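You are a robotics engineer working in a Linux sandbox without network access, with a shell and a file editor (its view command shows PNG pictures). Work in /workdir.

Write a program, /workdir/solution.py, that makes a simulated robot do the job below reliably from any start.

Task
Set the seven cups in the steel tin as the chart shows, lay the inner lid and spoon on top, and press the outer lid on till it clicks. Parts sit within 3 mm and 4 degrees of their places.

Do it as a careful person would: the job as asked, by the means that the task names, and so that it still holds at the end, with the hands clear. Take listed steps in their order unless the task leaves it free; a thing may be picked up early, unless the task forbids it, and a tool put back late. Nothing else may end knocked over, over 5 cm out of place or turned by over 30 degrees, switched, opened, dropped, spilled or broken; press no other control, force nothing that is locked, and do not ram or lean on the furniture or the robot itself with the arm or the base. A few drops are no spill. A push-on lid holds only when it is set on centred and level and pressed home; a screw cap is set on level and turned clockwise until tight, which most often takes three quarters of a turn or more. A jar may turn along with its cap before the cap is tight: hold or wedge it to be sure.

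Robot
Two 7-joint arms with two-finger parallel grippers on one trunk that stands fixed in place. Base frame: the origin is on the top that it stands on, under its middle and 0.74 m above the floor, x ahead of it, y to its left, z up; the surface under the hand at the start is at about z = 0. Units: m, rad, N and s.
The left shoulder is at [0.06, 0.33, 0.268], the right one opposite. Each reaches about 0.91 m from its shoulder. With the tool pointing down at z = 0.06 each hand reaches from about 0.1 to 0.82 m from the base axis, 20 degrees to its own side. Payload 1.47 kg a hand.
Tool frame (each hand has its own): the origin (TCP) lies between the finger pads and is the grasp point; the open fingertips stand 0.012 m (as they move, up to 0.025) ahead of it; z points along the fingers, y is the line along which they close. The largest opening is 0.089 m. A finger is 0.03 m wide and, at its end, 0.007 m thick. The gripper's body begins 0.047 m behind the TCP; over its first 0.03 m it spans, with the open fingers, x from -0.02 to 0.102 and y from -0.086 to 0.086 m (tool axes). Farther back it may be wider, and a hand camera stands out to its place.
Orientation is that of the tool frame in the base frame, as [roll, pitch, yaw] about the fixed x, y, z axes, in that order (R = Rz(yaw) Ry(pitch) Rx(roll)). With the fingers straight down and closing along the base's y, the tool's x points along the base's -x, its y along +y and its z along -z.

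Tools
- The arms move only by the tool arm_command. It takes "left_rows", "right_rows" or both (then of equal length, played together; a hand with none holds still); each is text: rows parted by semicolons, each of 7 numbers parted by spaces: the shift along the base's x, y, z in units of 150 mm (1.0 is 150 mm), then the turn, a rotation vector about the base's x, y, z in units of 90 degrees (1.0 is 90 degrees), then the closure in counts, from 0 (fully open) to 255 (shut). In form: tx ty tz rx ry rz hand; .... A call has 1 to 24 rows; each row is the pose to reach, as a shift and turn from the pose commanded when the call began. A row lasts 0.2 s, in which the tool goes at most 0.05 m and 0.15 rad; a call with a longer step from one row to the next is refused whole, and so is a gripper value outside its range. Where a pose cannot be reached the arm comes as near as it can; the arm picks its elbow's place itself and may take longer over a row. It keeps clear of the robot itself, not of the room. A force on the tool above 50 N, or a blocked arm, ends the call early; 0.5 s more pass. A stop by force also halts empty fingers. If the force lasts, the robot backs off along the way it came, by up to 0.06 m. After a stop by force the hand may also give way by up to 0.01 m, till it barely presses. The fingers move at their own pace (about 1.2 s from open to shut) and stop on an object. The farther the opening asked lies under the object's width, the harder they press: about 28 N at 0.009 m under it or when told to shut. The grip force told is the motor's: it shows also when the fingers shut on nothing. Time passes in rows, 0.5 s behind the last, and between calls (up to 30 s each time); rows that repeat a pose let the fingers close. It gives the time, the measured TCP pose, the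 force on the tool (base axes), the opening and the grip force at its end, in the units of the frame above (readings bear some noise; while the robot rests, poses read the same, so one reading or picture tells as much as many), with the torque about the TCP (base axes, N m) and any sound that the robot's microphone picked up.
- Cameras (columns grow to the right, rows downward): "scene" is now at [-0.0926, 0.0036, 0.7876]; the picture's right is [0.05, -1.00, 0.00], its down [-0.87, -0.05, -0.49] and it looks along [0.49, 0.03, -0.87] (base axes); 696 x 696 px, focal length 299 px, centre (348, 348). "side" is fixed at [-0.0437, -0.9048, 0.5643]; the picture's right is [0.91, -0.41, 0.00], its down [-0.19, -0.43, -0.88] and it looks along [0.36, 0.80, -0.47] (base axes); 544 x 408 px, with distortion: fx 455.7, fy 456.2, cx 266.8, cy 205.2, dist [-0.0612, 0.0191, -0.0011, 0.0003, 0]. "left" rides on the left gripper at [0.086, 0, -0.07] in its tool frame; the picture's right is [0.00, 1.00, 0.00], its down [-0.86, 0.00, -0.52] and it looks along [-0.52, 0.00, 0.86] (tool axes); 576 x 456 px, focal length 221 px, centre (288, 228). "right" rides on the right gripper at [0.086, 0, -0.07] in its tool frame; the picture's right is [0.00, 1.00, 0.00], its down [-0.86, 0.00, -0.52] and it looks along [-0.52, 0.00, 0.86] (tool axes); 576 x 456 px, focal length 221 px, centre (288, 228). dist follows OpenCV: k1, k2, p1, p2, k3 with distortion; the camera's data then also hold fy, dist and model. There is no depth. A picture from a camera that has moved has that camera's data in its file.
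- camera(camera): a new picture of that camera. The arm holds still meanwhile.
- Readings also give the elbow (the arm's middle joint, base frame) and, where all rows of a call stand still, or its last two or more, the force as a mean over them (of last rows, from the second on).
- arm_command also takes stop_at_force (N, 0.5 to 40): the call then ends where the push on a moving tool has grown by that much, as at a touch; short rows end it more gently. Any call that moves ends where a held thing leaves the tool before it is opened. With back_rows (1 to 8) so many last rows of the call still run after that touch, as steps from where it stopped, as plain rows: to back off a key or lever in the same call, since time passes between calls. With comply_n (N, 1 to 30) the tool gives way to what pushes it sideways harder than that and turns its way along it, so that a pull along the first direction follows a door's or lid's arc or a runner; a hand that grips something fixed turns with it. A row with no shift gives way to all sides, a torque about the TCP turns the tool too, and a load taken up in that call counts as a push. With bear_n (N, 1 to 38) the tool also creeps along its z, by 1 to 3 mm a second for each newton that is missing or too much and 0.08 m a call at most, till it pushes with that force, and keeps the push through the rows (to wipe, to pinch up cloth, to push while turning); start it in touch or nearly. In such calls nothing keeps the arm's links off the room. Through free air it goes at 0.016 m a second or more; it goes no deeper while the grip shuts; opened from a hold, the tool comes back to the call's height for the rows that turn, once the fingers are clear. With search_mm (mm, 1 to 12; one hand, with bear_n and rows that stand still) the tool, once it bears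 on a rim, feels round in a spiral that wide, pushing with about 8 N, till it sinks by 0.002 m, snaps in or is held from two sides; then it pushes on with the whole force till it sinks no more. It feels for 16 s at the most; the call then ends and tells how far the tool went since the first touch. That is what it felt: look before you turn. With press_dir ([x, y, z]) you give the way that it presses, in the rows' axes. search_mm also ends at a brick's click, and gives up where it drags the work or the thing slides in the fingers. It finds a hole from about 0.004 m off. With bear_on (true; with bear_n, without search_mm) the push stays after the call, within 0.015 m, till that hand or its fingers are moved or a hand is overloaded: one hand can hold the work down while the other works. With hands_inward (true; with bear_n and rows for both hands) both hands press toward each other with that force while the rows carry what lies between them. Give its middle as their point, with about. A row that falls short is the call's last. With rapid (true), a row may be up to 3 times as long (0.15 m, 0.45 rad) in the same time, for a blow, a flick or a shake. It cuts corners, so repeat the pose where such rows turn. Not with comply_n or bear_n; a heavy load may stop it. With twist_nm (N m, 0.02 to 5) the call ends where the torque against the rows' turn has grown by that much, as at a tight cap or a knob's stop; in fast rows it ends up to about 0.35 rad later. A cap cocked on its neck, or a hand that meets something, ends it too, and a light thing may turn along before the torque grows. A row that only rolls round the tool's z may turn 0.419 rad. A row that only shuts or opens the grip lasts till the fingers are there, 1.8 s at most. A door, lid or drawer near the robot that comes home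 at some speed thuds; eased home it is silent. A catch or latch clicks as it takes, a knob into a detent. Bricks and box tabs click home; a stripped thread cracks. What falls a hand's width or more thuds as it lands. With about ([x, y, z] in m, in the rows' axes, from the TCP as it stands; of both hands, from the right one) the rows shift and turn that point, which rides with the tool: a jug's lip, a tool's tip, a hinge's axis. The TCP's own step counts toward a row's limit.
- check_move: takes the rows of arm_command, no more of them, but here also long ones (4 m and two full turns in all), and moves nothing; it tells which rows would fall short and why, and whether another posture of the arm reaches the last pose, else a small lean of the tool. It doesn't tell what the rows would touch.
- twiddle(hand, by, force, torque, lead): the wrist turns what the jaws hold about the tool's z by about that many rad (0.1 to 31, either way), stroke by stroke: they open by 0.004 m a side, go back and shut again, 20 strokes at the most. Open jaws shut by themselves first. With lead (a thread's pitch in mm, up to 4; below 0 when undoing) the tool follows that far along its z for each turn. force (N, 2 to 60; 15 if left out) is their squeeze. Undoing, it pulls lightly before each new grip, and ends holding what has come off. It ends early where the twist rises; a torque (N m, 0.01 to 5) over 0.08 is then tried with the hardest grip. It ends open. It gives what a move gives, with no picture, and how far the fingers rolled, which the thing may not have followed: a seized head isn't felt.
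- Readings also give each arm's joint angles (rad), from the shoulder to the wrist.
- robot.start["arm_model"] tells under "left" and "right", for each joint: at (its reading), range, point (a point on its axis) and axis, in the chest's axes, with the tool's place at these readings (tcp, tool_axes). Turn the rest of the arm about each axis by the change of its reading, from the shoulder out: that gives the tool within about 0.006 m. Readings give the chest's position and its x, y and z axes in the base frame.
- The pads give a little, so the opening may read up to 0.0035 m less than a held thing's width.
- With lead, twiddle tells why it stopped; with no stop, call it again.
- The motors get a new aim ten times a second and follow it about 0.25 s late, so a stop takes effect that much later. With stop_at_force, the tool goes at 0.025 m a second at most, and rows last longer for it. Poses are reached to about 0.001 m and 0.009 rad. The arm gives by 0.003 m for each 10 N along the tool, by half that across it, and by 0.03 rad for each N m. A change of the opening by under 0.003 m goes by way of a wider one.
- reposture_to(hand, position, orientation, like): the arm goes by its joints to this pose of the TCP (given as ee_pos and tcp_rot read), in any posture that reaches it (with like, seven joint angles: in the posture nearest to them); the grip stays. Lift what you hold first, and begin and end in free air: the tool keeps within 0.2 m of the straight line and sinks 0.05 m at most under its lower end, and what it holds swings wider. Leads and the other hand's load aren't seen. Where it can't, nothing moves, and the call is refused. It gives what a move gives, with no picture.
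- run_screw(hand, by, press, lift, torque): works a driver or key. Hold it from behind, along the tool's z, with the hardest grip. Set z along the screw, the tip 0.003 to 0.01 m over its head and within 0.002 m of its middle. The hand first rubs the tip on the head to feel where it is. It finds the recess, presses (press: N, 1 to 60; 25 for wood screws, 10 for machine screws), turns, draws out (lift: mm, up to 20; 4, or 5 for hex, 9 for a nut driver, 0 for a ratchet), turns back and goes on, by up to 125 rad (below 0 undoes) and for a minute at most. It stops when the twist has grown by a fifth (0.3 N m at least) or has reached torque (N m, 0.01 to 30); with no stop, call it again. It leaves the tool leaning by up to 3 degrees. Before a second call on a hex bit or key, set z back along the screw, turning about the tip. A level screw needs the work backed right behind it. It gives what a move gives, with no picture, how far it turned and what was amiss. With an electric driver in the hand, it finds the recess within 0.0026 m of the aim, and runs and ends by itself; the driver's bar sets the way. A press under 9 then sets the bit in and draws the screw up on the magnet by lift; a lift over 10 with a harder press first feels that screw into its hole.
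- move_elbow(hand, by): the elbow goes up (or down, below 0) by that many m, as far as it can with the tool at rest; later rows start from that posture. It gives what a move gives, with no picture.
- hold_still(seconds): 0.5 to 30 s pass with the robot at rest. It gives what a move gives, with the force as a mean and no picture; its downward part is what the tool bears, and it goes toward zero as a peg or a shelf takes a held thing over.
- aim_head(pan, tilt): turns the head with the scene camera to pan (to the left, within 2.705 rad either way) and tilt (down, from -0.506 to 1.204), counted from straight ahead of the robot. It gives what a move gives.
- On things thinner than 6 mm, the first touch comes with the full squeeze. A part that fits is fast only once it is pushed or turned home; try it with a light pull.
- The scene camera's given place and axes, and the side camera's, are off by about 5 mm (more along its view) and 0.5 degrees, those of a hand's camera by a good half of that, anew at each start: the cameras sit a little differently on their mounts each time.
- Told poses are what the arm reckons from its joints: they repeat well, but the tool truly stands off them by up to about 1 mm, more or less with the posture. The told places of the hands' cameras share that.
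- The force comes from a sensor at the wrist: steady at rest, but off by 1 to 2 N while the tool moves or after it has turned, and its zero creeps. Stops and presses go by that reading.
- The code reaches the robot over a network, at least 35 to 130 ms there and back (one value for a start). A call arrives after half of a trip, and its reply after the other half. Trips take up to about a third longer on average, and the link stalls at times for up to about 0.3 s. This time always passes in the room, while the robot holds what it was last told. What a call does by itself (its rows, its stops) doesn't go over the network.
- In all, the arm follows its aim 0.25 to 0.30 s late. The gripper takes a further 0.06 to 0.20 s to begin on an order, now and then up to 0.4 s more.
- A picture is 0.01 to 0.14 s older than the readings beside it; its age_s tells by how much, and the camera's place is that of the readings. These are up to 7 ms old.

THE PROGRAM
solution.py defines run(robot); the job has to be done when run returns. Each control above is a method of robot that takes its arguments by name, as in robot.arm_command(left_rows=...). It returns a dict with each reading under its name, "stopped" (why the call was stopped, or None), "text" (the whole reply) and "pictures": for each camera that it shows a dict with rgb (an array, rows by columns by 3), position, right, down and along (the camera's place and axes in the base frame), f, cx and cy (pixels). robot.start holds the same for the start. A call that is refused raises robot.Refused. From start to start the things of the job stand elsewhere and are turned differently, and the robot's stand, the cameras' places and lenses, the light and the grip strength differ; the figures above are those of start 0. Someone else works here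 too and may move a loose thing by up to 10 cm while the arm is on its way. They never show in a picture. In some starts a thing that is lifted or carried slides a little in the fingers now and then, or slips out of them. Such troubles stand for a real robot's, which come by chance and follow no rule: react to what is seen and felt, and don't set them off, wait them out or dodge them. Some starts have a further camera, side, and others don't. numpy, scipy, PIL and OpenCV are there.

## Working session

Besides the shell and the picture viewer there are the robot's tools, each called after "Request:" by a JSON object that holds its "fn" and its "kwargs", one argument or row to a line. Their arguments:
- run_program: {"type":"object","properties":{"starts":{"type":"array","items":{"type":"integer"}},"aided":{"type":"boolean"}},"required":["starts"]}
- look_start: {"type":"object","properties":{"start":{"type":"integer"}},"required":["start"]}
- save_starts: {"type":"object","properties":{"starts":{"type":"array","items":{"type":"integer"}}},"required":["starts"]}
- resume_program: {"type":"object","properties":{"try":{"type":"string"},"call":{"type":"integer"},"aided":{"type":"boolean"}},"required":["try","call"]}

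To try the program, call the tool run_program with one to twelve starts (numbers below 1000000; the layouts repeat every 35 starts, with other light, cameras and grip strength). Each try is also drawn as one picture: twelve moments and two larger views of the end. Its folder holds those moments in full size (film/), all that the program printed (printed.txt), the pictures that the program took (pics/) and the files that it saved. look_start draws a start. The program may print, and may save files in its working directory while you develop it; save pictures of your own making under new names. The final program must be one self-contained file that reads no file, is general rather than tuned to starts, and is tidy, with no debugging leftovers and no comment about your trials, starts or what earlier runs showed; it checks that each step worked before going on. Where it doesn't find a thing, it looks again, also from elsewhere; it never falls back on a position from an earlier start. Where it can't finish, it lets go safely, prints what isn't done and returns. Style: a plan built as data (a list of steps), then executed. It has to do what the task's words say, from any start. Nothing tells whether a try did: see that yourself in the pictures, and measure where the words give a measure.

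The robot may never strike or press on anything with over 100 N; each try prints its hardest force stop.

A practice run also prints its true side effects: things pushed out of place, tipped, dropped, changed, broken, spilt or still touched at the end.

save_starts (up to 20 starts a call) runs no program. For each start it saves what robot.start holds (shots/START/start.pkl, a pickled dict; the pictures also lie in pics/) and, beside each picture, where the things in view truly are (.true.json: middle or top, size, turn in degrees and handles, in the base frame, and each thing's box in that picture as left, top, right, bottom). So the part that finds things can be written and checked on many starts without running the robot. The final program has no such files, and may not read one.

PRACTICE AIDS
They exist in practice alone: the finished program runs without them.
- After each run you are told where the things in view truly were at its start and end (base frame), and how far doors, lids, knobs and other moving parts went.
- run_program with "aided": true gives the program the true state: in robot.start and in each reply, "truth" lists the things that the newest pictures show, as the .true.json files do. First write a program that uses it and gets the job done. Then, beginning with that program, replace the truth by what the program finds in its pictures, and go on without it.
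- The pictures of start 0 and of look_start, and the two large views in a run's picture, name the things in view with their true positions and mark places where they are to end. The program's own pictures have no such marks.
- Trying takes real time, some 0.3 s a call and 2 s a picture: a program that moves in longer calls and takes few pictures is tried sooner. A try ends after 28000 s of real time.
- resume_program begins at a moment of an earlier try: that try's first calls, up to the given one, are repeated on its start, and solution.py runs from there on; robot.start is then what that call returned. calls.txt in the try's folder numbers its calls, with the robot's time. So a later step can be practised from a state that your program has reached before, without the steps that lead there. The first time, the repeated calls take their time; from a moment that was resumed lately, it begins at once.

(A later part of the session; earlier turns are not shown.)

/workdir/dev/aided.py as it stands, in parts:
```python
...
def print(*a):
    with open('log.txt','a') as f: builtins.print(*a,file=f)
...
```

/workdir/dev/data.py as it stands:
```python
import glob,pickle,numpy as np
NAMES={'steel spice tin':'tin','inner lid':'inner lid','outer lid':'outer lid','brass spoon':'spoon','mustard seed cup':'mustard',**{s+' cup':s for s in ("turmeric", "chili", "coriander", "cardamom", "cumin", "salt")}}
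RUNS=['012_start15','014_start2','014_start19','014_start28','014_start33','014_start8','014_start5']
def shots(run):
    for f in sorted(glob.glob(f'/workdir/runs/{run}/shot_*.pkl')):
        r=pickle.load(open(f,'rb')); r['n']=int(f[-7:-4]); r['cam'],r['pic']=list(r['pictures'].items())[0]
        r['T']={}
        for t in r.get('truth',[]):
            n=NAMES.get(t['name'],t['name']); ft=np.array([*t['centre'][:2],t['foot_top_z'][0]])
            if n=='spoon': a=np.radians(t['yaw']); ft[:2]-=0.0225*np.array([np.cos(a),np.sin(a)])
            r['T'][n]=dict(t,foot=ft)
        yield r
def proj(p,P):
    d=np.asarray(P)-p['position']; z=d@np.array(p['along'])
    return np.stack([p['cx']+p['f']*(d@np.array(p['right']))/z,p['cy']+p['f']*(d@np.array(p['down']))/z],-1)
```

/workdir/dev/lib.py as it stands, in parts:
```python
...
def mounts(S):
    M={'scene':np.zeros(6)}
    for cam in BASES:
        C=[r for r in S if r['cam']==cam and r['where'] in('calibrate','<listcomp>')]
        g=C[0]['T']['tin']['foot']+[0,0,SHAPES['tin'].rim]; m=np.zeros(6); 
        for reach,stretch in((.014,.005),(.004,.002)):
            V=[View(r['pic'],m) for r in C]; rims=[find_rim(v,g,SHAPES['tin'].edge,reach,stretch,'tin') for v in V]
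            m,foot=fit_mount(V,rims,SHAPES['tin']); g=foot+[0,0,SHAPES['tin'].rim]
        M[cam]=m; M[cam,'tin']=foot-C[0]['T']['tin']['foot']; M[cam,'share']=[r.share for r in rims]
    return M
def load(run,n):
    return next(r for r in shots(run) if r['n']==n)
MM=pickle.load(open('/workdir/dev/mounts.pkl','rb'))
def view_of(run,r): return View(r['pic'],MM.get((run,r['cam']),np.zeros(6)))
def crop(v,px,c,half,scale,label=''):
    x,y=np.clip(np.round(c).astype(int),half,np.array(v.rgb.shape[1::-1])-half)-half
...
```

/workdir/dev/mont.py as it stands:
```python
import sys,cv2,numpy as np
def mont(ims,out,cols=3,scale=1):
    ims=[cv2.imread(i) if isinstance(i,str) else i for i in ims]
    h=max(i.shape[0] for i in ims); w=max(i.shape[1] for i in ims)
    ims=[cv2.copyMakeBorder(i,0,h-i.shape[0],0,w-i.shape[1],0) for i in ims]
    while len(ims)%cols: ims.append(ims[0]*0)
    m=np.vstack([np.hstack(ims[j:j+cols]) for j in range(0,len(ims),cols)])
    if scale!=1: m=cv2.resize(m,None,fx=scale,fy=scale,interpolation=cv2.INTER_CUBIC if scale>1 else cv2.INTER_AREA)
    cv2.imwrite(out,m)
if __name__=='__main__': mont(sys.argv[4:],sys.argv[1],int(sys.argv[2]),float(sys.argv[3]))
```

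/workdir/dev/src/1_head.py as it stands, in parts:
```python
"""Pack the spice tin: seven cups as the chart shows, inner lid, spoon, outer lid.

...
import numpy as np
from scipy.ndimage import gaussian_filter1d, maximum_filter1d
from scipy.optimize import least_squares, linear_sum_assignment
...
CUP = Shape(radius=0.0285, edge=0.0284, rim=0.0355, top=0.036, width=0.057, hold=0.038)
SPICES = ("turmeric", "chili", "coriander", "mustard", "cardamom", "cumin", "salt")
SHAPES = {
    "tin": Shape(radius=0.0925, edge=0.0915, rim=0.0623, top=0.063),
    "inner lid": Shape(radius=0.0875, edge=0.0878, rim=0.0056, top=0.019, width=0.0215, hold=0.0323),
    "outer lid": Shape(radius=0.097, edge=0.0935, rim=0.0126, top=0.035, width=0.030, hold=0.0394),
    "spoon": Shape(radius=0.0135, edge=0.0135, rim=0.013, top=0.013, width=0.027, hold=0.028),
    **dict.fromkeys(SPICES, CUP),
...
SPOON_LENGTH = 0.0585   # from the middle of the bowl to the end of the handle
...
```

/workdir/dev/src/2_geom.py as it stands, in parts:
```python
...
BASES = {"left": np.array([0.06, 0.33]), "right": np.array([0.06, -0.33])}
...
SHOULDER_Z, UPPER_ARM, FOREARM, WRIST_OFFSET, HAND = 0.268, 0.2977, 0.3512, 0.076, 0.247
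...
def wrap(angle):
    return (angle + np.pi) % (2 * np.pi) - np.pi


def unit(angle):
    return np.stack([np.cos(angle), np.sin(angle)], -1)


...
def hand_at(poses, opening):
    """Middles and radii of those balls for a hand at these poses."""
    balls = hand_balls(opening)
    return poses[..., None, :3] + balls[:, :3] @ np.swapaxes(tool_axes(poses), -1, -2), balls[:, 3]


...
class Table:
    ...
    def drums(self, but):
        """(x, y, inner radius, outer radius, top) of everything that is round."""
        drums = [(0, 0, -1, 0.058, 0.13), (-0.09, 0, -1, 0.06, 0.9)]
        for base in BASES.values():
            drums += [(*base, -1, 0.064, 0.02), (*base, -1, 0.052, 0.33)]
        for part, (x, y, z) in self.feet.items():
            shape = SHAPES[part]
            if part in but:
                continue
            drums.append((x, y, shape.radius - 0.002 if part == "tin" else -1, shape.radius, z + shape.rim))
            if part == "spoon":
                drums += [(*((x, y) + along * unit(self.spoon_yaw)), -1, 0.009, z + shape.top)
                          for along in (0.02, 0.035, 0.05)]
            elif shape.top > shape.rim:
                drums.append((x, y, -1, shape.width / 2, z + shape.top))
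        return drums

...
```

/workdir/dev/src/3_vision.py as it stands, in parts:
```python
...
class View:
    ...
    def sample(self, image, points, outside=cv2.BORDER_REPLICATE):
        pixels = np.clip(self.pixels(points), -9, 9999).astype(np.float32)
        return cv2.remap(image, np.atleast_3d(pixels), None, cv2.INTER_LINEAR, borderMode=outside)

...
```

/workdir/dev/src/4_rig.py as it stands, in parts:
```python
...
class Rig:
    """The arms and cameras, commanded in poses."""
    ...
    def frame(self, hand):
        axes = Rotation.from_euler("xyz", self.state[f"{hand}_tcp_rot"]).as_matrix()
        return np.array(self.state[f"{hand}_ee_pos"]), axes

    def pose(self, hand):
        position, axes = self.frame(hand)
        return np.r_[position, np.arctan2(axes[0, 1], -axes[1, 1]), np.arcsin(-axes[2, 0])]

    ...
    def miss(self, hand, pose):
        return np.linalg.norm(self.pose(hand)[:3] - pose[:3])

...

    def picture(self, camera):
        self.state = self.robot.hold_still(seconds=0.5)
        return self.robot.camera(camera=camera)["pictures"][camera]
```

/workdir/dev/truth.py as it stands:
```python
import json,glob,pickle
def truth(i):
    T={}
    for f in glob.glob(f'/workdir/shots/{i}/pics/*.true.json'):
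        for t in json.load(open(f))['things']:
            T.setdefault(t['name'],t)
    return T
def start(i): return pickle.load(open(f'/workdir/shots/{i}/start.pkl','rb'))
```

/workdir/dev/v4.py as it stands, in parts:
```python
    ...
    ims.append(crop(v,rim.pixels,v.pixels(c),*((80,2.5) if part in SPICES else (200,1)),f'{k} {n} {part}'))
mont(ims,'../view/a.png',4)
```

View /workdir/view/a.png

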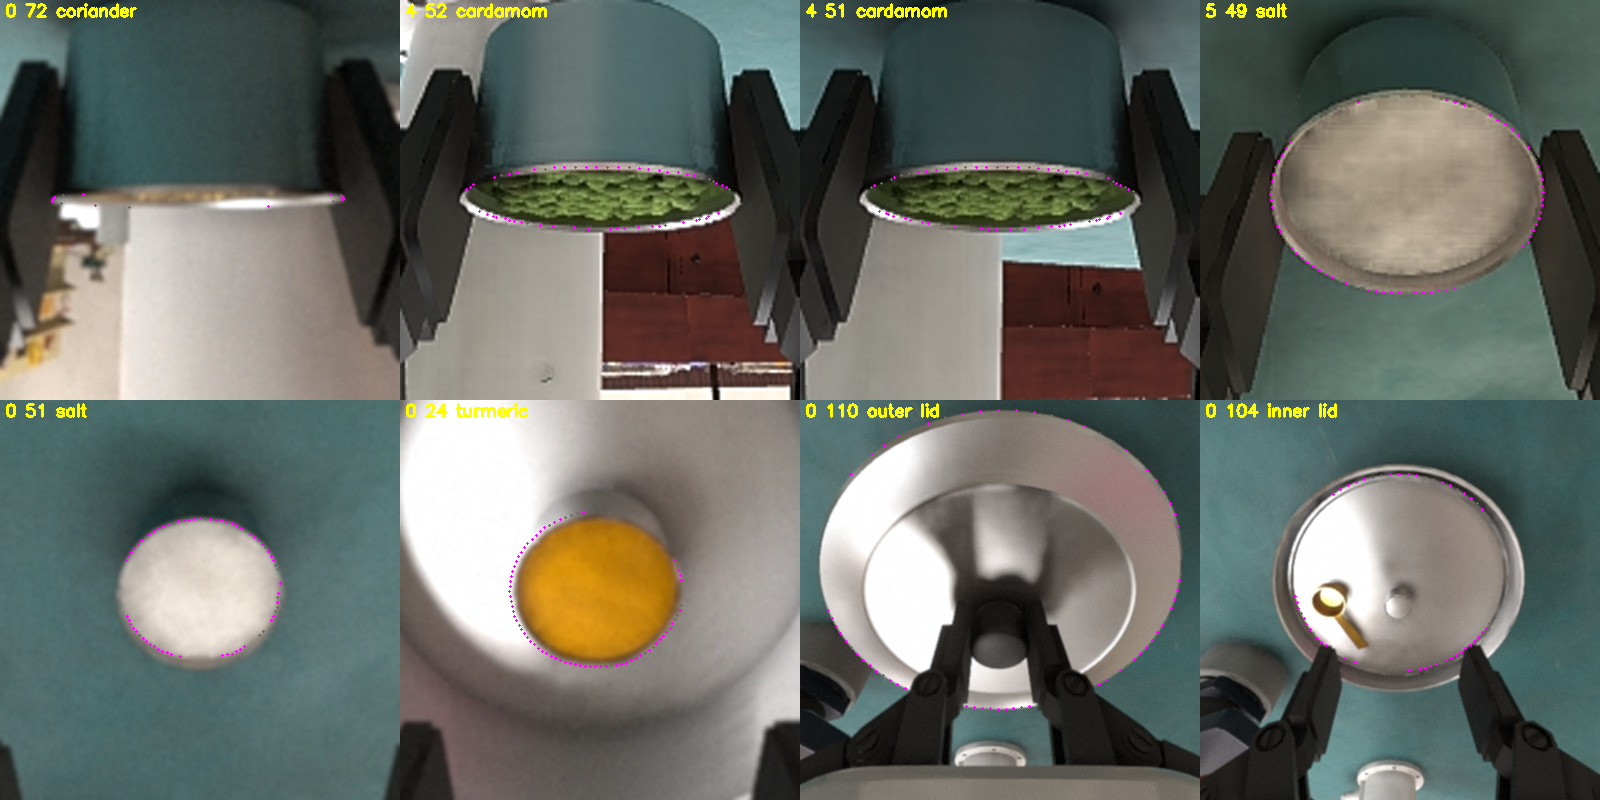

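```bash
cd /workdir/dev && cat > v5.py <<'E'
from lib import *
ims=[]
for run in RUNS[1:5]:
    S=[r for r in shots(run) if r['cam']!='scene' and 'spoon' in r['T']]
    P=[r for r in S if r['load'] and r['load'][0]=='spoon']
    n0=P[0]['n']; n1=P[-1]['n']
    for r in [r for r in S if r['n'] in(n0-1,n0,n1,n1+1)]:
        v=view_of(run,r); t=r['T']['spoon']; a=np.radians(t['yaw'])
        al,ac=np.meshgrid(np.arange(-.022,.066,.0002),np.arange(-.022,.022,.0002))
        z=np.interp(al,[.0135,.0585],[.012,.0015])
        Pt=t['foot']+np.concatenate([al[...,None]*unit(a)+ac[...,None]*unit(a+np.pi/2),z[...,None]],-1)
        im=v.sample(v.rgb,Pt)[...,::-1].astype('u1').copy()
        cv2.circle(im,(110,110),68,(255,0,255),1)
        for x in range(110,440,50): im[110-25,x]=im[110+25,x]=im[110,x]=(0,0,255); im[0:8,x]=255
        d=v.position-t['foot']; cv2.putText(im,f"{r['n']} cam {d[:2]@unit(a)*1000:.0f},{d[:2]@unit(a+np.pi/2)*1000:.0f},{d[2]*1000:.0f}",(5,210),0,.5,(0,255,255),1); ims.append(im)
mont(ims,'../view/a.png',4)
E
./py v5.py
```

```text
(no output)
```

View /workdir/view/a.png

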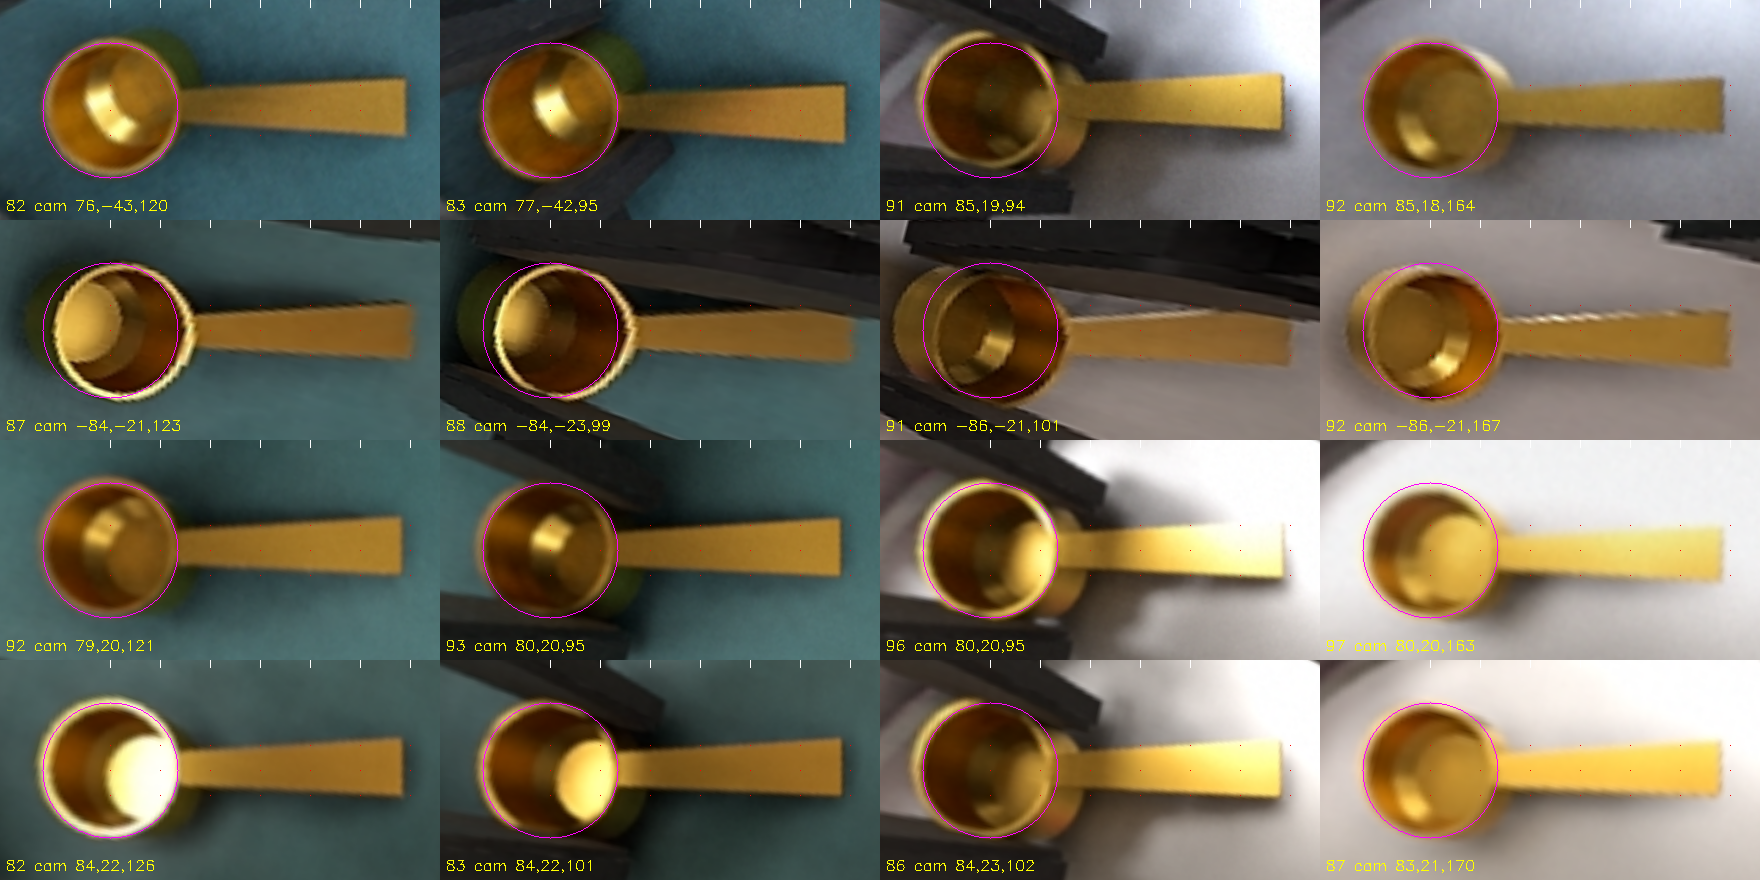

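```bash
cd /workdir/dev && cat > src/3_vision.py <<'E'


# ---------------------------------------------------------------- seeing

GRID = 0.0025
TABLE = np.stack(np.meshgrid(np.arange(-0.3, 1.0, GRID), np.arange(-0.9, 0.9, GRID), indexing="ij"), -1)
RIM_WIDTH = 0.0015
MOUNT_SPREAD = np.repeat([0.003, 0.005], 3)
# Logarithms of a colour over the mat's: the mean, red less green, green less blue.
SPICE_TINTS = {"turmeric": (-0.03, 0.71, 1.75), "chili": (-0.35, 1.55, 0.32), "coriander": (0.23, 0.55, 0.44),
               "mustard": (-0.74, 0.49, 0.03), "cardamom": (0.03, 0.23, 0.63), "cumin": (-0.21, 0.68, 0.34),
               "salt": (0.80, 0.40, 0.04)}


def lifted(xy, z):
    return np.insert(xy, 2, z, axis=-1)


class View:
    """A picture and its camera. The mount shifts and turns the camera in its own axes."""

    def __init__(self, picture, mount, robot_balls):
        self.picture = picture
        self.centre = np.array([picture["cx"], picture["cy"]]) - 0.5
        self.set_mount(mount)
        self.rgb = picture["rgb"].astype(np.float32)
        self.open = self.not_behind(*robot_balls)
        red, green, blue = np.moveaxis(cv2.GaussianBlur(self.rgb, (0, 0), 0.7), -1, 0)
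        self.mat = self.open * ((red < 0.39 * (green + blue)) & (green > 28) & (blue > 0.75 * green))

    def set_mount(self, mount):
        axes = np.array([self.picture[name] for name in ("right", "down", "along")]).T
        self.position = self.picture["position"] + axes @ mount[:3]
        self.axes = axes @ Rotation.from_rotvec(mount[3:]).as_matrix()

    def rays(self, pixels):
        return lifted((pixels - self.centre) / self.picture["f"], 1) @ self.axes.T

    def points(self, pixels, z):
        """Where the rays through these pixels come to the height z."""
        rays = self.rays(pixels)
        return self.position + rays * (z - self.position[2]) / rays[..., 2:]

    def pixels(self, points):
        local = (points - self.position) @ self.axes
        return self.centre + self.picture["f"] * local[..., :2] / np.maximum(local[..., 2:], 1e-3)

    def pixel_size(self, point):
        return np.linalg.norm(point - self.position) / self.picture["f"]

    def not_behind(self, middles, radii):
        """1 at the pixels that look past these balls, and not too flatly at the table."""
        height, width = self.rgb.shape[:2]
        rays = self.rays(np.stack(np.meshgrid(np.arange(1.5, width, 4), np.arange(1.5, height, 4)), -1))
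        rays /= np.linalg.norm(rays, axis=-1, keepdims=True)
        middles = middles - self.position
        tangents = (middles**2).sum(1) - radii**2
        hidden = (rays @ middles[tangents > 0.001].T > np.sqrt(tangents[tangents > 0.001])).any(-1)
        free = (~hidden & (rays[..., 2] < -0.42)).astype(np.float32)
        return cv2.resize(free, (width, height), interpolation=cv2.INTER_NEAREST)

    def sample(self, image, points, outside=cv2.BORDER_CONSTANT):
        """The image at a table (rows by columns) of points."""
        pixels = np.clip(self.pixels(points), -9, 9999).astype(np.float32)
        return cv2.remap(image, pixels, None, cv2.INTER_LINEAR, borderMode=outside)

    def from_above(self, z):
        """Where on the table's grid the view is open, and where it shows mat, for things at the height z."""
        return np.moveaxis(self.sample(np.dstack([self.open, self.mat]), lifted(TABLE, z)), -1, 0)

    def disc(self, image, middle, inner, outer):
        rings = np.linspace(inner, outer, 8)[:, None, None] * unit(np.arange(24) * np.pi / 12)
        return self.sample(image, middle + lifted(rings, 0))

    def shows_mat_at(self, middle, radius):
        return self.disc(self.mat, middle, 0.002, radius).mean() > 0.5


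# -- finding the parts anywhere in a view

def band_mean(image, inner, outer):
    n = int(outer / GRID) + 1
    radii = np.hypot(*np.mgrid[-n:n + 1, -n:n + 1]) * GRID
    band = ((radii >= inner) & (radii < outer)).astype(np.float32)
    return cv2.filter2D(image, -1, band / band.sum(), borderType=cv2.BORDER_CONSTANT)


def find_discs(view, shape):
    """(score, middle) of the round things of this shape that have mat around them."""
    seen, mat = view.from_above(shape.rim)
    score, r = 1, shape.edge
    for inner, outer, wanted in ((0, r - 0.008, seen - mat), (r - 0.008, r - 0.002, seen - mat),
                                 (r + 0.003, r + 0.008, mat)):
        share = band_mean(seen, inner, outer)
        score = score * band_mean(wanted, inner, outer) / np.maximum(share, 0.65)
    score = cv2.GaussianBlur(score, (0, 0), 0.7)
    peaks = (score > 0.5) & (score == maximum_filter(score, int(2 * r / GRID)))
    return [(value, lifted(xy, shape.rim)) for value, xy in zip(score[peaks], TABLE[peaks])]


def tint(view, middle, radius):
    """The colour there, against that of the mat nearby."""
    colour = np.median(view.disc(view.rgb, middle, 0.003, radius), axis=(0, 1))
    around = view.disc(np.dstack([view.rgb * view.mat[..., None], view.mat]), middle, 0.04, 0.13).sum((0, 1))
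    red, green, blue = np.log((colour + 10) / (around[:3] / max(around[3], 1) + 10))
    return np.array([(red + green + blue) / 3, red - green, green - blue])


def spice_misfit(tints):
    """How far each tint is from each spice's."""
    return np.linalg.norm((np.reshape(tints, (-1, 1, 3)) - [SPICE_TINTS[s] for s in SPICES]) * (0.5, 1, 1), axis=-1)


def find_cups(view):
    discs = find_discs(view, CUP)
    cost = spice_misfit([tint(view, middle, 0.017) for _, middle in discs])
    cost += 0.3 * (1 - np.array([score for score, _ in discs]))[:, None]
    pairs = zip(*linear_sum_assignment(np.minimum(cost, 0.55)))
    return {SPICES[spice]: discs[disc][1] * (1, 1, 0) for disc, spice in pairs if cost[disc, spice] < 0.55}


def find_large_parts(view):
    """The tin and the lids: they differ in size and height, and the outer lid has a black knob."""
    sightings = []
    for part in ("tin", "inner lid", "outer lid"):
        for score, middle in find_discs(view, SHAPES[part]):
            knob = lifted(middle[:2], SHAPES["outer lid"].top)
            black = np.median(view.disc(view.rgb, knob, 0.001, 0.009)) < 0.5 * np.median(view.disc(view.rgb, middle, 0.03, 0.06))
            if black == (part == "outer lid") and view.disc(view.open, knob, 0.001, 0.009).all():
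                sightings.append((score, part, middle * (1, 1, 0)))
    found = {}
    for _, part, foot in sorted(sightings, key=lambda sighting: -sighting[0]):
        if part not in found and all(np.linalg.norm(foot - other) > 0.15 for other in found.values()):
            found[part] = foot
    return found


def find_spoon(view):
    """(foot, yaw) of a yellow thing of the spoon's size with mat all round it, or None."""
    _, mat = view.from_above(0.009)
    count, labels, stats, _ = cv2.connectedComponentsWithStats((mat < 0.5).astype(np.uint8))
    for label in np.flatnonzero(np.abs(stats[:, cv2.CC_STAT_AREA] * GRID**2 - 0.0012) < 0.0006):
        xy = TABLE[labels == label]
        axis = np.linalg.svd(xy - xy.mean(0), full_matrices=False)[2][0]
        along = (xy - xy.mean(0)) @ axis
        if (along**3).sum() < 0:
            axis, along = -axis, -along
        bowl = lifted(xy.mean(0) + axis * (along.min() + 0.014), 0.009)
        if 0.055 < np.ptp(along) < 0.085 and tint(view, bowl, 0.008)[2] > 0.5:
            return bowl * (1, 1, 0), np.arctan2(axis[1], axis[0])
    return None


# -- measuring a part whose place is roughly known

@dataclass
class Rim:
    middle: np.ndarray
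    radius: float
    share: float            # of the whole circle that shows as an edge
    pixels: np.ndarray


def rim_edges(view, middle, radii, angles, part):
    """How strongly each radius at each angle looks like the outer edge of a steel rim."""
    fan = unit(angles[:, None] + np.linspace(-0.025, 0.025, 5)).reshape(-1, 2)
    strip = view.sample(view.rgb, middle + lifted(radii[:, None, None] * fan, 0), cv2.BORDER_REPLICATE)
    strip = strip.reshape(len(radii), len(angles), -1, 3).mean(2)
    step = radii[1] - radii[0]
    per_pixel = view.pixel_size(middle) / step
    slope = gaussian_filter1d(strip, 0.6 * per_pixel, axis=0, order=1, mode="nearest") * per_pixel
    edges = np.clip(-slope[..., 0], 0, None)        # the red falls from the rim outward
    if part in SPICES and part != "salt":           # the blue rises from the spice to the rim
        edges += np.clip(np.roll(slope[..., 2], round(RIM_WIDTH / step), axis=0), 0, None)
    if part == "outer lid":                         # its lip shows on the camera's side
        x, y, _ = view.position - middle
        edges[:, np.cos(angles - np.arctan2(y, x)) > 0.77] = 0
    return edges


def find_rim(view, part, guess, radius, reach, stretch):
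    """The level circle within reach of the guess whose radius is off by stretch at most."""
    angles, step = np.linspace(0, 2 * np.pi, 96, endpoint=False), 0.00025
    rays, span = unit(angles), 1.5 * reach + stretch + 0.003
    radii = np.arange(max(radius - span, 0.004), radius + span, step)
    edges = rim_edges(view, guess, radii, angles, part)
    votes = maximum_filter1d(edges / (edges + 10), 3, axis=0)
    if part not in SPICES:          # the outermost of several edges has the mat beside it
        beside = (radii + 3 * view.pixel_size(guess))[:, None, None] * rays
        votes *= 0.4 + view.sample(view.mat, guess + lifted(beside, 0))
    shifts = np.array(list(product(np.arange(-reach, reach + 1e-6, 0.00075), repeat=2)))
    sizes = radius + np.arange(-stretch, stretch + 1e-6, 0.0005)
    along = shifts @ rays.T
    ends = along + np.sqrt(np.clip(sizes[:, None, None]**2 - (shifts**2).sum(1)[:, None] + along**2, 0, None))
    rows = np.clip(((ends - radii[0]) / step).round().astype(int), 0, len(radii) - 1)
    size, shift = np.unravel_index(votes[rows, np.arange(len(rays))].sum(-1).argmax(), rows.shape[:2])
    circle = np.r_[guess[:2] + shifts[shift], sizes[size]]

    def errors(circle):
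        return np.r_[np.linalg.norm(points - circle[:2], axis=1) - circle[2], 0.3 * (circle[2] - radius)] * 1000

    for window in (0.0016, 0.001):
        radii = circle[2] + np.arange(-40, 41) * 0.0001
        near = np.abs(radii - circle[2]) < window
        edges = rim_edges(view, lifted(circle[:2], guess[2]), radii, angles, part)[near]
        peaks = edges.argmax(0)
        good = (edges.max(0) > 4) & (peaks > 0) & (peaks < len(edges) - 1)
        points = circle[:2] + (radii[near][peaks, None] * rays)[good]
        circle = least_squares(errors, circle, loss="cauchy", f_scale=0.3, x_scale=0.001).x
    points = points[np.abs(errors(circle)[:-1]) < 0.6]
    return Rim(lifted(circle[:2], guess[2]), circle[2], len(points) / len(rays), view.pixels(lifted(points, guess[2])))


def spoon_outline(towards):
    """Points (along, across, z) on the spoon's outline and their outward normals, seen from that direction."""
    angles = np.array([a for a in np.arange(0.5, 5.9, 0.15) if np.cos(a - towards) < 0.2])
    outline = [(*0.0135 * unit(a), 0.013, *unit(a)) for a in angles]
    outline += [(x, side * (0.0028 + 0.05 * x), 0.0157 - 0.233 * x, 0, side)
                for x, side in product(np.arange(0.022, 0.058, 0.003), (-1, 1))]
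    outline += [(SPOON_LENGTH, y, 0.002, 1, 0) for y in np.linspace(-0.004, 0.004, 8)]
    return np.array(outline)[:, :3], lifted(np.array(outline)[:, 3:], 0)


def fit_spoon(view, foot, yaw, height_known):
    """(foot, yaw, share of the outline that shows) of the spoon near this guess."""
    yellow = view.rgb @ np.float32([0.5, 0.5, -1])
    sight = (view.position - foot) / (view.position - foot)[2]
    points, normals = spoon_outline(np.arctan2(sight[1], sight[0]) - yaw)
    steps = np.arange(-3, 4)
    tries = np.array(list(product(steps, steps, steps, [0] if height_known else steps[1:-1])))
    for size in (0.003, 0.0015, 0.0008, 0.0004, 0.0002):
        feet = foot + size * (lifted(tries[:, :2], 0) + 1.2 * tries[:, 3:] * sight)
        yaws = yaw + size * tries[:, 2] / 0.04
        turns = Rotation.from_euler("z", yaws[:, None]).as_matrix().swapaxes(1, 2)
        inside, outside = (view.sample(yellow, feet[:, None] + (points + side * max(size, 0.0009) * normals) @ turns)
                           for side in (-1, 1))
        votes = np.tanh((inside - outside) / 60)
        best = votes.sum(1).argmax()
        foot, yaw = feet[best], yaws[best]
    return foot, yaw, (votes[best] > 0.2).mean()


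def fit_mount(views, rims):
    """The camera's mount that puts the tin's rim, seen from all round, on one true circle."""
    def errors(x):
        misses = [x[:6] / MOUNT_SPREAD]
        for view, rim in zip(views, rims):
            view.set_mount(x[:6])
            points = view.points(rim.pixels, rim.middle[2])[:, :2]
            misses.append((np.linalg.norm(points - x[6:], axis=1) - SHAPES["tin"].edge) / 0.0008)
        return np.concatenate(misses)

    start = np.r_[np.zeros(6), np.mean([rim.middle[:2] for rim in rims], 0)]
    x = least_squares(errors, start, loss="soft_l1", x_scale=0.001).x
    return x[:6], lifted(x[6:], 0)
E
sed -i 's/import gaussian_filter1d, maximum_filter1d/import gaussian_filter1d, maximum_filter, maximum_filter1d/' src/1_head.py
python - <<'E'
p='src/4_rig.py'; s=open(p).read()
s=s.replace('''    def picture(self, camera):''','''    def balls(self):
        """Middles and radii of balls that cover the robot, to tell what it hides from a camera."""
        links = [((0, 0, 0), (0, 0, 0.1), 0.06), ((-0.07, 0, 0.1), (-0.09, 0, 0.7), 0.03)]
        hands = []
        for hand, base in BASES.items():
            position, axes = self.frame(hand)
            joints = [lifted(base, SHOULDER_Z), self.state[f"{hand}_elbow"], position - HAND * axes[:, 2]]
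            links += [(lifted(base, 0), joints[0], 0.06), (*joints[:2], 0.08), (*joints[1:], 0.08)]
            hands.append(hand_at(self.pose(hand), self.width(hand)))
        arms = [(np.linspace(a, b, 12), np.full(12, radius)) for a, b, radius in links]
        return [np.concatenate(parts) for parts in zip(*arms, *hands)]

    def picture(self, camera):''')
open(p,'w').write(s)
p='lib.py'; s=open(p).read()
s=s.replace("V=[View(r['pic'],m) for r in C]; rims=[find_rim(v,g,SHAPES['tin'].edge,reach,stretch,'tin') for v in V]","V=[View(r['pic'],m,balls(r['state'])) for r in C]; rims=[find_rim(v,'tin',g,SHAPES['tin'].edge,reach,stretch) for v in V]").replace("fit_mount(V,rims,SHAPES['tin'])","fit_mount(V,rims)")
s=s.replace("np.zeros(6)))\n","np.zeros(6)),balls(r['state']))\n")
s+='''
def balls(state):
    g=Rig.__new__(Rig); g.state=state; return g.balls()
def overlay(v):
    im=v.picture['rgb'][...,::-1].astype('f4'); im[v.open<.5]=im[v.open<.5]*.6+(0,0,90); im[v.mat>.5]=im[v.mat>.5]*.7+(0,70,0); return im.clip(0,255).astype('u1')
'''
open(p,'w').write(s)
E
cat > v6.py <<'E'
from lib import *
import time
ims=[]
for k,n in((1,2),(1,5),(2,5),(1,0),(1,4),(2,14),(0,70),(0,90)):
    r=load(RUNS[k],n); t=time.time(); v=view_of(RUNS[k],r); t1=time.time()
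    F={**find_cups(v),**find_large_parts(v)}; sp=find_spoon(v); print(t1-t,time.time()-t1)
    if sp: F['spoon']=sp[0]
    im=overlay(v)
    for p,f in F.items(): c=v.pixels(f+[0,0,SHAPES[p].rim]).astype(int).tolist(); cv2.circle(im,c,3,(255,0,255),-1); cv2.putText(im,p,c,0,.5,(0,255,255),1)
    im=im[100:556,60:636] if r['cam']=='scene' else im
    ims.append(cv2.resize(im,None,fx=.8,fy=.8,interpolation=cv2.INTER_AREA))
mont(ims,'../view/a.png',4)
E
./py v6.py
```

```text
0.05607318878173828 0.7238450050354004
0.022958993911743164 0.5681362152099609
0.026986122131347656 0.5492286682128906
0.011401891708374023 0.535658597946167
0.009161949157714844 0.5631401538848877
0.013030052185058594 0.627253532409668
0.013090372085571289 0.6078534126281738
0.008973121643066406 0.6311168670654297
```

View /workdir/view/a.png

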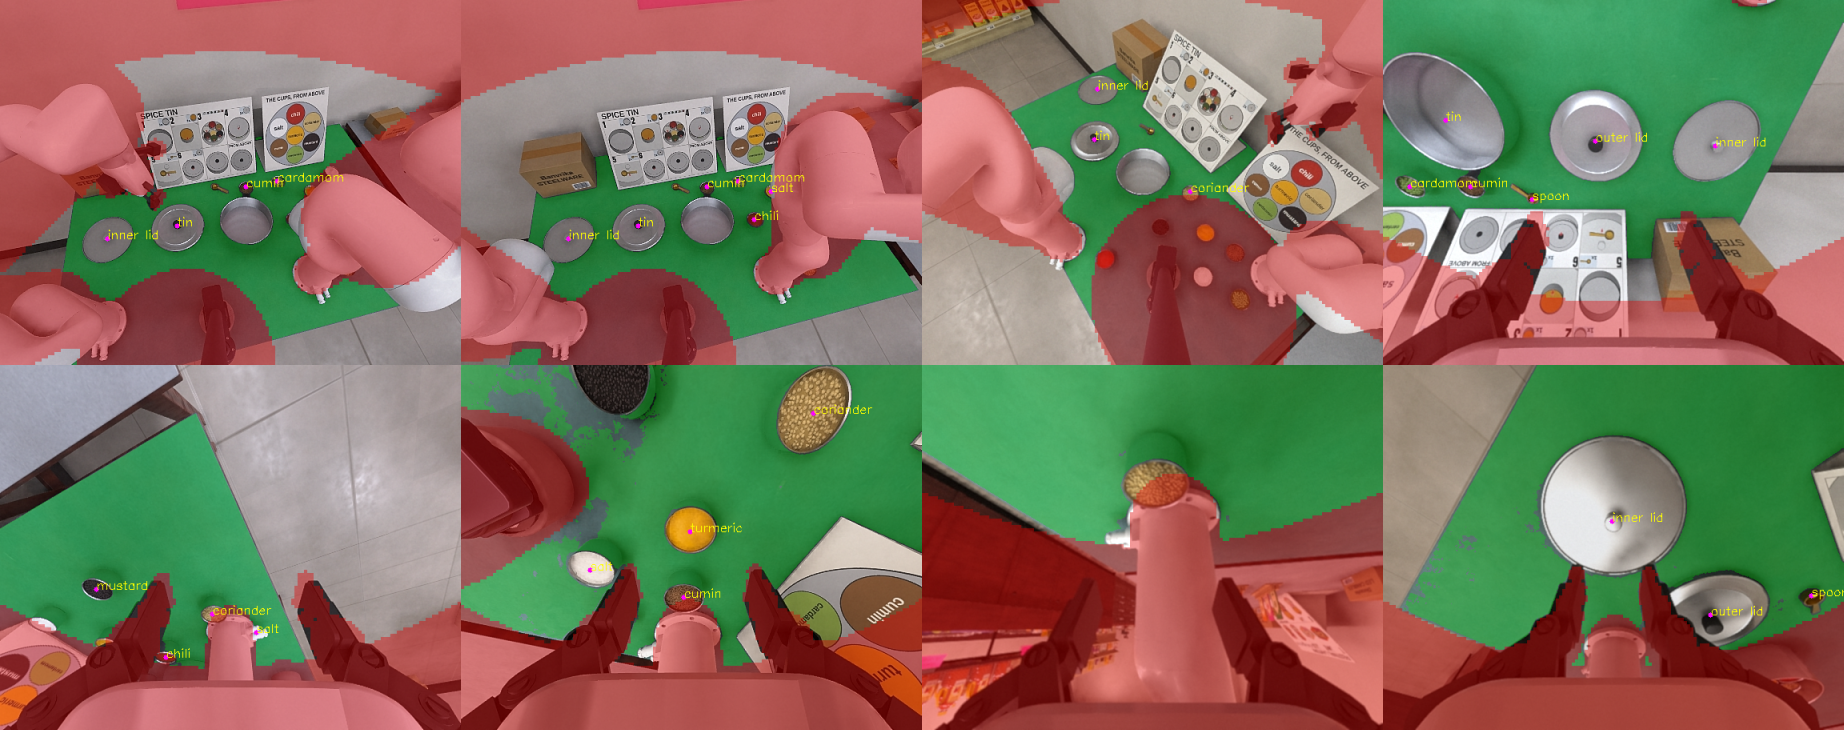

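```bash
cd /workdir/dev && python - <<'E'
p='src/4_rig.py'; s=open(p).read()
s=s.replace("links = [((0, 0, 0), (0, 0, 0.1), 0.06), ((-0.07, 0, 0.1), (-0.09, 0, 0.7), 0.03)]","links = [((0, 0, 0.03), (0, 0, 0.1), 0.05), ((0, 0, 0.1), (-0.09, 0, 0.3), 0.03)]")
s=s.replace("links += [(lifted(base, 0), joints[0], 0.06), (*joints[:2], 0.08), (*joints[1:], 0.08)]","""plugs = lifted(base - (0.085, 0), 0.03)
            links += [(lifted(base, 0.03), plugs, 0.03), (lifted(base, 0.04), joints[0], 0.055),
                      (*joints[:2], 0.07), (*joints[1:], 0.07)]""")
open(p,'w').write(s)
p='src/2_geom.py'; s=open(p).read()
s=s.replace("drums += [(*base, -1, 0.064, 0.02), (*base, -1, 0.052, 0.33)]","drums += [(*base, -1, 0.064, 0.02), (*base, -1, 0.052, 0.33), (*base - (0.075, 0), -1, 0.03, 0.05)]")
open(p,'w').write(s)
p='src/3_vision.py'; s=open(p).read()
s=s.replace("""        self.mat = self.open * ((red < 0.39 * (green + blue)) & (green > 28) & (blue > 0.75 * green))
""","""        redness = 2 * red / (green + blue + 1)
        cool = (green > 28) & (blue > 0.75 * green) & (self.open > 0)
        usual = np.median(np.append(redness[cool & (redness < 0.8)], 0.65))
        self.mat = (cool & (redness < 1.28 * usual)).astype(np.float32)
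""")
s=s.replace("""            black = np.median(view.disc(view.rgb, knob, 0.001, 0.009)) < 0.5 * np.median(view.disc(view.rgb, middle, 0.03, 0.06))
""","""            darkest = np.percentile(view.disc(view.rgb, knob, 0.002, 0.024)[..., 0], 15)
            black = darkest < 0.5 * np.median(view.disc(view.rgb, middle, 0.04, 0.075)[..., 0])
""")
open(p,'w').write(s)
E
cat > v7.py <<'E'
from lib import *
import truth as TR, collections
def items():
    for run in RUNS:
        for r in shots(run):
            if r['cam']=='scene' or r['n']<7 or (r['where']=='pick' and not r['load'] and r['state'][r['cam']+'_ee_pos'][2]>.13): 
                if r['n']<7: yield run,r['n'],View(r['pic'],np.zeros(6),balls(r['state'])),r
                else: yield run,r['n'],view_of(run,r),r
    for s in range(35):
        st=TR.start(s); T={}
        for k,t in TR.truth(s).items():
            n=NAMES.get(k,k); ft=np.array([*t['centre'][:2],0])
            if n=='spoon': ft[:2]-=0.0225*unit(np.radians(t['yaw']))
            T[n]=dict(t,foot=ft)
        for cam in('scene','left','right'): yield f'start{s}',cam,View(st['pictures'][cam],np.zeros(6),balls(st)),dict(T=T,cam=cam,packed=[])
if __name__=='__main__':
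  out=[]; known={}
  for run,n,v,r in items():
    K=known.setdefault(run,{}); K.update({p:t for p,t in r['T'].items() if p in SHAPES})
    F={**find_cups(v),**find_large_parts(v)}; sp=find_spoon(v)
    if sp: F['spoon']=sp[0]
    rec=dict(run=run,n=n,cam=r['cam'],F=F,K={p:t['foot'] for p,t in K.items()},pos=v.position,packed=r['packed'],
             open={p:v.disc(v.open,t['foot']+[0,0,SHAPES[p].rim],.002,SHAPES[p].edge+.008).mean() for p,t in K.items()},
             gone={p:v.shows_mat_at(t['foot']+[0,0,SHAPES[p].rim],SHAPES[p].edge) for p,t in K.items()},
             tint={p:tint(v,t['foot']+[0,0,.0355],.014) for p,t in K.items() if p in SPICES},yaw=sp and wrap(sp[1]-np.radians(K['spoon']['yaw'])) if 'spoon' in K else None)
    out.append(rec)
  pickle.dump(out,open('v7.pkl','wb'))
E
cat > v8.py <<'E'
from lib import *
import collections
out=pickle.load(open('v7.pkl','rb')); C=collections.defaultdict(lambda:[0,0,[]]); TI=collections.defaultdict(list); bad=[]; miss=[]; gone=[]
for o in out:
    cam='scene' if o['cam']=='scene' else 'hand'
    for p,f in o['F'].items():
        if p in o['K'] and np.linalg.norm((f-o['K'][p])[:2])>.03:
            near=[q for q,g in o['K'].items() if np.linalg.norm((f-g)[:2])<.03]; bad.append((o['run'],o['n'],p,near or f[:2].round(2).tolist()))
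    for p,f in o['K'].items():
        if p in o['packed'] or o['open'][p]<.95: continue
        c=C[cam,'cup' if p in SPICES else p]; c[0]+=1
        if p in o['F'] and np.linalg.norm((o['F'][p]-f)[:2])<.03:
            c[1]+=1; c[2].append(np.linalg.norm((o['F'][p]-f)[:2])/np.linalg.norm(o['pos']-f))
            if p in SPICES: TI[p,cam].append(o['tint'][p])
        else: miss.append((o['run'],o['n'],p))
        if o['gone'][p]: gone.append((o['run'],o['n'],p))
for k,c in sorted(C.items()): print(k,c[0],c[1],np.percentile(c[2] or [0],[50,90,100])*1000)
print('bad',len(bad),bad[:40]); print('miss',len(miss),[m for m in miss if m[2]!='spoon'][:40]); print('gone',len(gone),gone[:20])
for k,t in sorted(TI.items()): print(k,np.mean(t,0),np.std(t,0))
print(np.degrees(np.percentile([abs(o['yaw']) for o in out if o['yaw'] is not None],[50,90,95,100])))
E
time ./py v7.py && ./py v8.py
```

```text
('hand', 'cup') 387 386 [ 7.08 13.91 29.1 ]
('hand', 'inner lid') 28 28 [ 8.32 14.93 21.  ]
('hand', 'outer lid') 24 24 [ 6.29 13.32 15.94]
('hand', 'spoon') 97 81 [ 9.01 16.16 28.32]
('hand', 'tin') 27 27 [10.6  15.77 21.11]
('scene', 'cup') 311 305 [ 8.45 13.74 20.94]
('scene', 'inner lid') 27 27 [ 6.87 13.54 22.98]
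('scene', 'outer lid') 52 45 [ 8.51 14.32 18.28]
('scene', 'spoon') 52 26 [ 8.86 12.99 15.99]
('scene', 'tin') 53 45 [ 8.54 13.69 15.59]
bad 26 [('012_start15', 58, 'salt', [0.47, 0.02]), ('014_start2', 2, 'mustard', [0.07, 0.0]), ('014_start2', 5, 'mustard', [0.07, 0.01]), ('014_start2', 5, 'salt', ['turmeric']), ('014_start2', 54, 'salt', [0.54, -0.26]), ('014_start2', 94, 'salt', [0.52, 0.11]), ('014_start19', 2, 'tin', [0.43, 0.31]), ('014_start19', 52, 'mustard', [0.04, 0.13]), ('014_start28', 14, 'salt', [0.51, -0.23]), ('014_start28', 76, 'salt', [0.51, -0.23]), ('014_start33', 3, 'coriander', [0.49, 0.59]), ('014_start8', 0, 'cumin', [0.54, 0.24]), ('014_start8', 66, 'salt', [0.52, -0.21]), ('014_start5', 1, 'salt', [0.52, -0.04]), ('014_start5', 2, 'tin', ['outer lid']), ('014_start5', 3, 'salt', [0.51, 0.4]), ('start5', 'scene', 'tin', ['outer lid']), ('start6', 'scene', 'mustard', [0.07, -0.0]), ('start14', 'scene', 'mustard', [0.08, -0.0]), ('start16', 'scene', 'tin', [0.24, 0.3]), ('start18', 'scene', 'tin', [0.26, 0.38]), ('start19', 'scene', 'tin', [0.43, 0.31]), ('start27', 'scene', 'tin', [0.32, 0.26]), ('start31', 'scene', 'salt', ['chili']), ('start31', 'right', 'coriander', [0.6, -0.5]), ('start32', 'scene', 'tin', ['outer lid'])]
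miss 64 [('014_start2', 2, 'chili'), ('014_start19', 2, 'tin'), ('014_start19', 2, 'outer lid'), ('014_start5', 2, 'tin'), ('014_start5', 2, 'outer lid'), ('start2', 'scene', 'turmeric'), ('start5', 'scene', 'tin'), ('start5', 'scene', 'outer lid'), ('start6', 'scene', 'turmeric'), ('start14', 'right', 'cumin'), ('start16', 'scene', 'tin'), ('start16', 'scene', 'outer lid'), ('start18', 'scene', 'tin'), ('start19', 'scene', 'tin'), ('start19', 'scene', 'outer lid'), ('start27', 'scene', 'tin'), ('start27', 'scene', 'outer lid'), ('start28', 'scene', 'cumin'), ('start31', 'scene', 'chili'), ('start31', 'scene', 'cardamom'), ('start32', 'scene', 'tin'), ('start32', 'scene', 'outer lid')]
gone 1 [('start26', 'scene', 'spoon')]
('cardamom', 'hand') [0.12 0.2  0.64] [0.1  0.03 0.01]
('cardamom', 'scene') [0.12 0.23 0.63] [0.07 0.01 0.01]
('chili', 'hand') [-0.28  1.54  0.33] [0.07 0.03 0.01]
('chili', 'scene') [-0.26  1.54  0.31] [0.12 0.15 0.05]
('coriander', 'hand') [0.27 0.52 0.45] [0.1  0.03 0.01]
('coriander', 'scene') [0.32 0.55 0.44] [0.05 0.02 0.01]
('cumin', 'hand') [-0.12  0.67  0.34] [0.08 0.03 0.01]
('cumin', 'scene') [-0.12  0.69  0.34] [0.06 0.02 0.02]
('mustard', 'hand') [-0.72  0.47  0.03] [0.11 0.04 0.01]
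('mustard', 'scene') [-0.65  0.49  0.04] [0.06 0.02 0.01]
('salt', 'hand') [0.84 0.35 0.03] [0.07 0.03 0.01]
('salt', 'scene') [0.89 0.4  0.05] [0.05 0.02 0.  ]
('turmeric', 'hand') [0.03 0.69 1.77] [0.06 0.04 0.12]
('turmeric', 'scene') [0.03 0.74 1.79] [0.05 0.02 0.11]
[ 2.6   6.31  6.69 11.79]
real	2m37.989s
user	2m40.651s
sys	0m2.609s
```

```bash
cd /workdir/dev && python - <<'E'
p='src/4_rig.py'; s=open(p).read()
s=s.replace("((0, 0, 0.1), (-0.09, 0, 0.3), 0.03)]","((0.035, 0, 0.12), (-0.09, 0, 0.3), 0.035)]")
open(p,'w').write(s)
p='src/3_vision.py'; s=open(p).read()
a=s.index('SPICE_TINTS ='); b=s.index('def lifted')
s=s[:a]+'''SPICE_TINTS = {"turmeric": (0.03, 0.72, 1.78), "chili": (-0.27, 1.54, 0.32), "coriander": (0.29, 0.53, 0.45),
               "mustard": (-0.69, 0.48, 0.03), "cardamom": (0.12, 0.21, 0.64), "cumin": (-0.12, 0.68, 0.34),
               "salt": (0.86, 0.37, 0.04)}


'''+s[b:]
s=s.replace("""            knob = lifted(middle[:2], SHAPES["outer lid"].top)
""","""            knob = lifted(view.points(view.pixels(middle), lid.rim)[:2], lid.top)
""").replace("    sightings = []\n","    sightings, lid = [], SHAPES[\"outer lid\"]\n")
open(p,'w').write(s)
E
cat > v9.py <<'E'
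from v7 import *
ims=[]; true=[]; false=[]
for run,n,v,r in items():
    if not(r['cam']=='scene' or run in('014_start2','014_start28','014_start5','014_start8')): continue
    D=find_discs(v,CUP); cost=spice_misfit([tint(v,m,.014) for _,m in D])
    for (sc,m),c in zip(D,cost):
        p=SPICES[c.argmin()]; ok=p in r['T'] and np.linalg.norm((r['T'][p]['foot']-m)[:2])<.03
        if not r['packed'] or p not in r['packed']: (true if ok else false).append((round(float(sc),2),round(c.min(),2),p,run,n,m[:2].round(2).tolist()))
    if 'spoon' in r['T'] and r['cam']=='scene' and find_spoon(v) is None and len(ims)<16:
        f=r['T']['spoon']['foot']; c=v.pixels(f)
        if v.disc(v.open,f,.002,.03).mean()>.9:
            x,y=c.astype(int); ims.append(cv2.resize(np.vstack([v.picture['rgb'][y-20:y+20,x-28:x+28,::-1],overlay(v)[y-20:y+20,x-28:x+28]]),None,fx=4,fy=4,interpolation=0))
mont(ims,'../view/a.png',8)
print('true score',np.percentile([t[0] for t in true],[1,3,10,50]),'cost',np.percentile([t[1] for t in true],[50,90,97,99,100]))
print([f for f in false if f[1]<.3])
E
./py v9.py | sed 's/np.float64//g'
```

```text
true score [0.58 0.61 0.72 0.91] cost [0.04 0.09 0.15 0.21 0.54]
[(0.5, (0.21), 'salt', '014_start2', 5, [0.35, -0.44]), (0.54, (0.05), 'salt', '014_start28', 14, [0.51, -0.23]), (0.54, (0.12), 'coriander', '014_start8', 0, [0.54, 0.24]), (0.52, (0.17), 'salt', '014_start8', 5, [0.42, -0.5]), (0.51, (0.03), 'salt', '014_start5', 1, [0.52, -0.04]), (0.58, (0.14), 'salt', '014_start5', 2, [0.53, 0.35]), (0.52, (0.13), 'salt', '014_start5', 3, [0.51, 0.4]), (0.53, (0.03), 'salt', '014_start5', 56, [0.51, -0.32]), (0.5, (0.1), 'salt', 'start31', 'scene', [0.38, -0.58])]
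```

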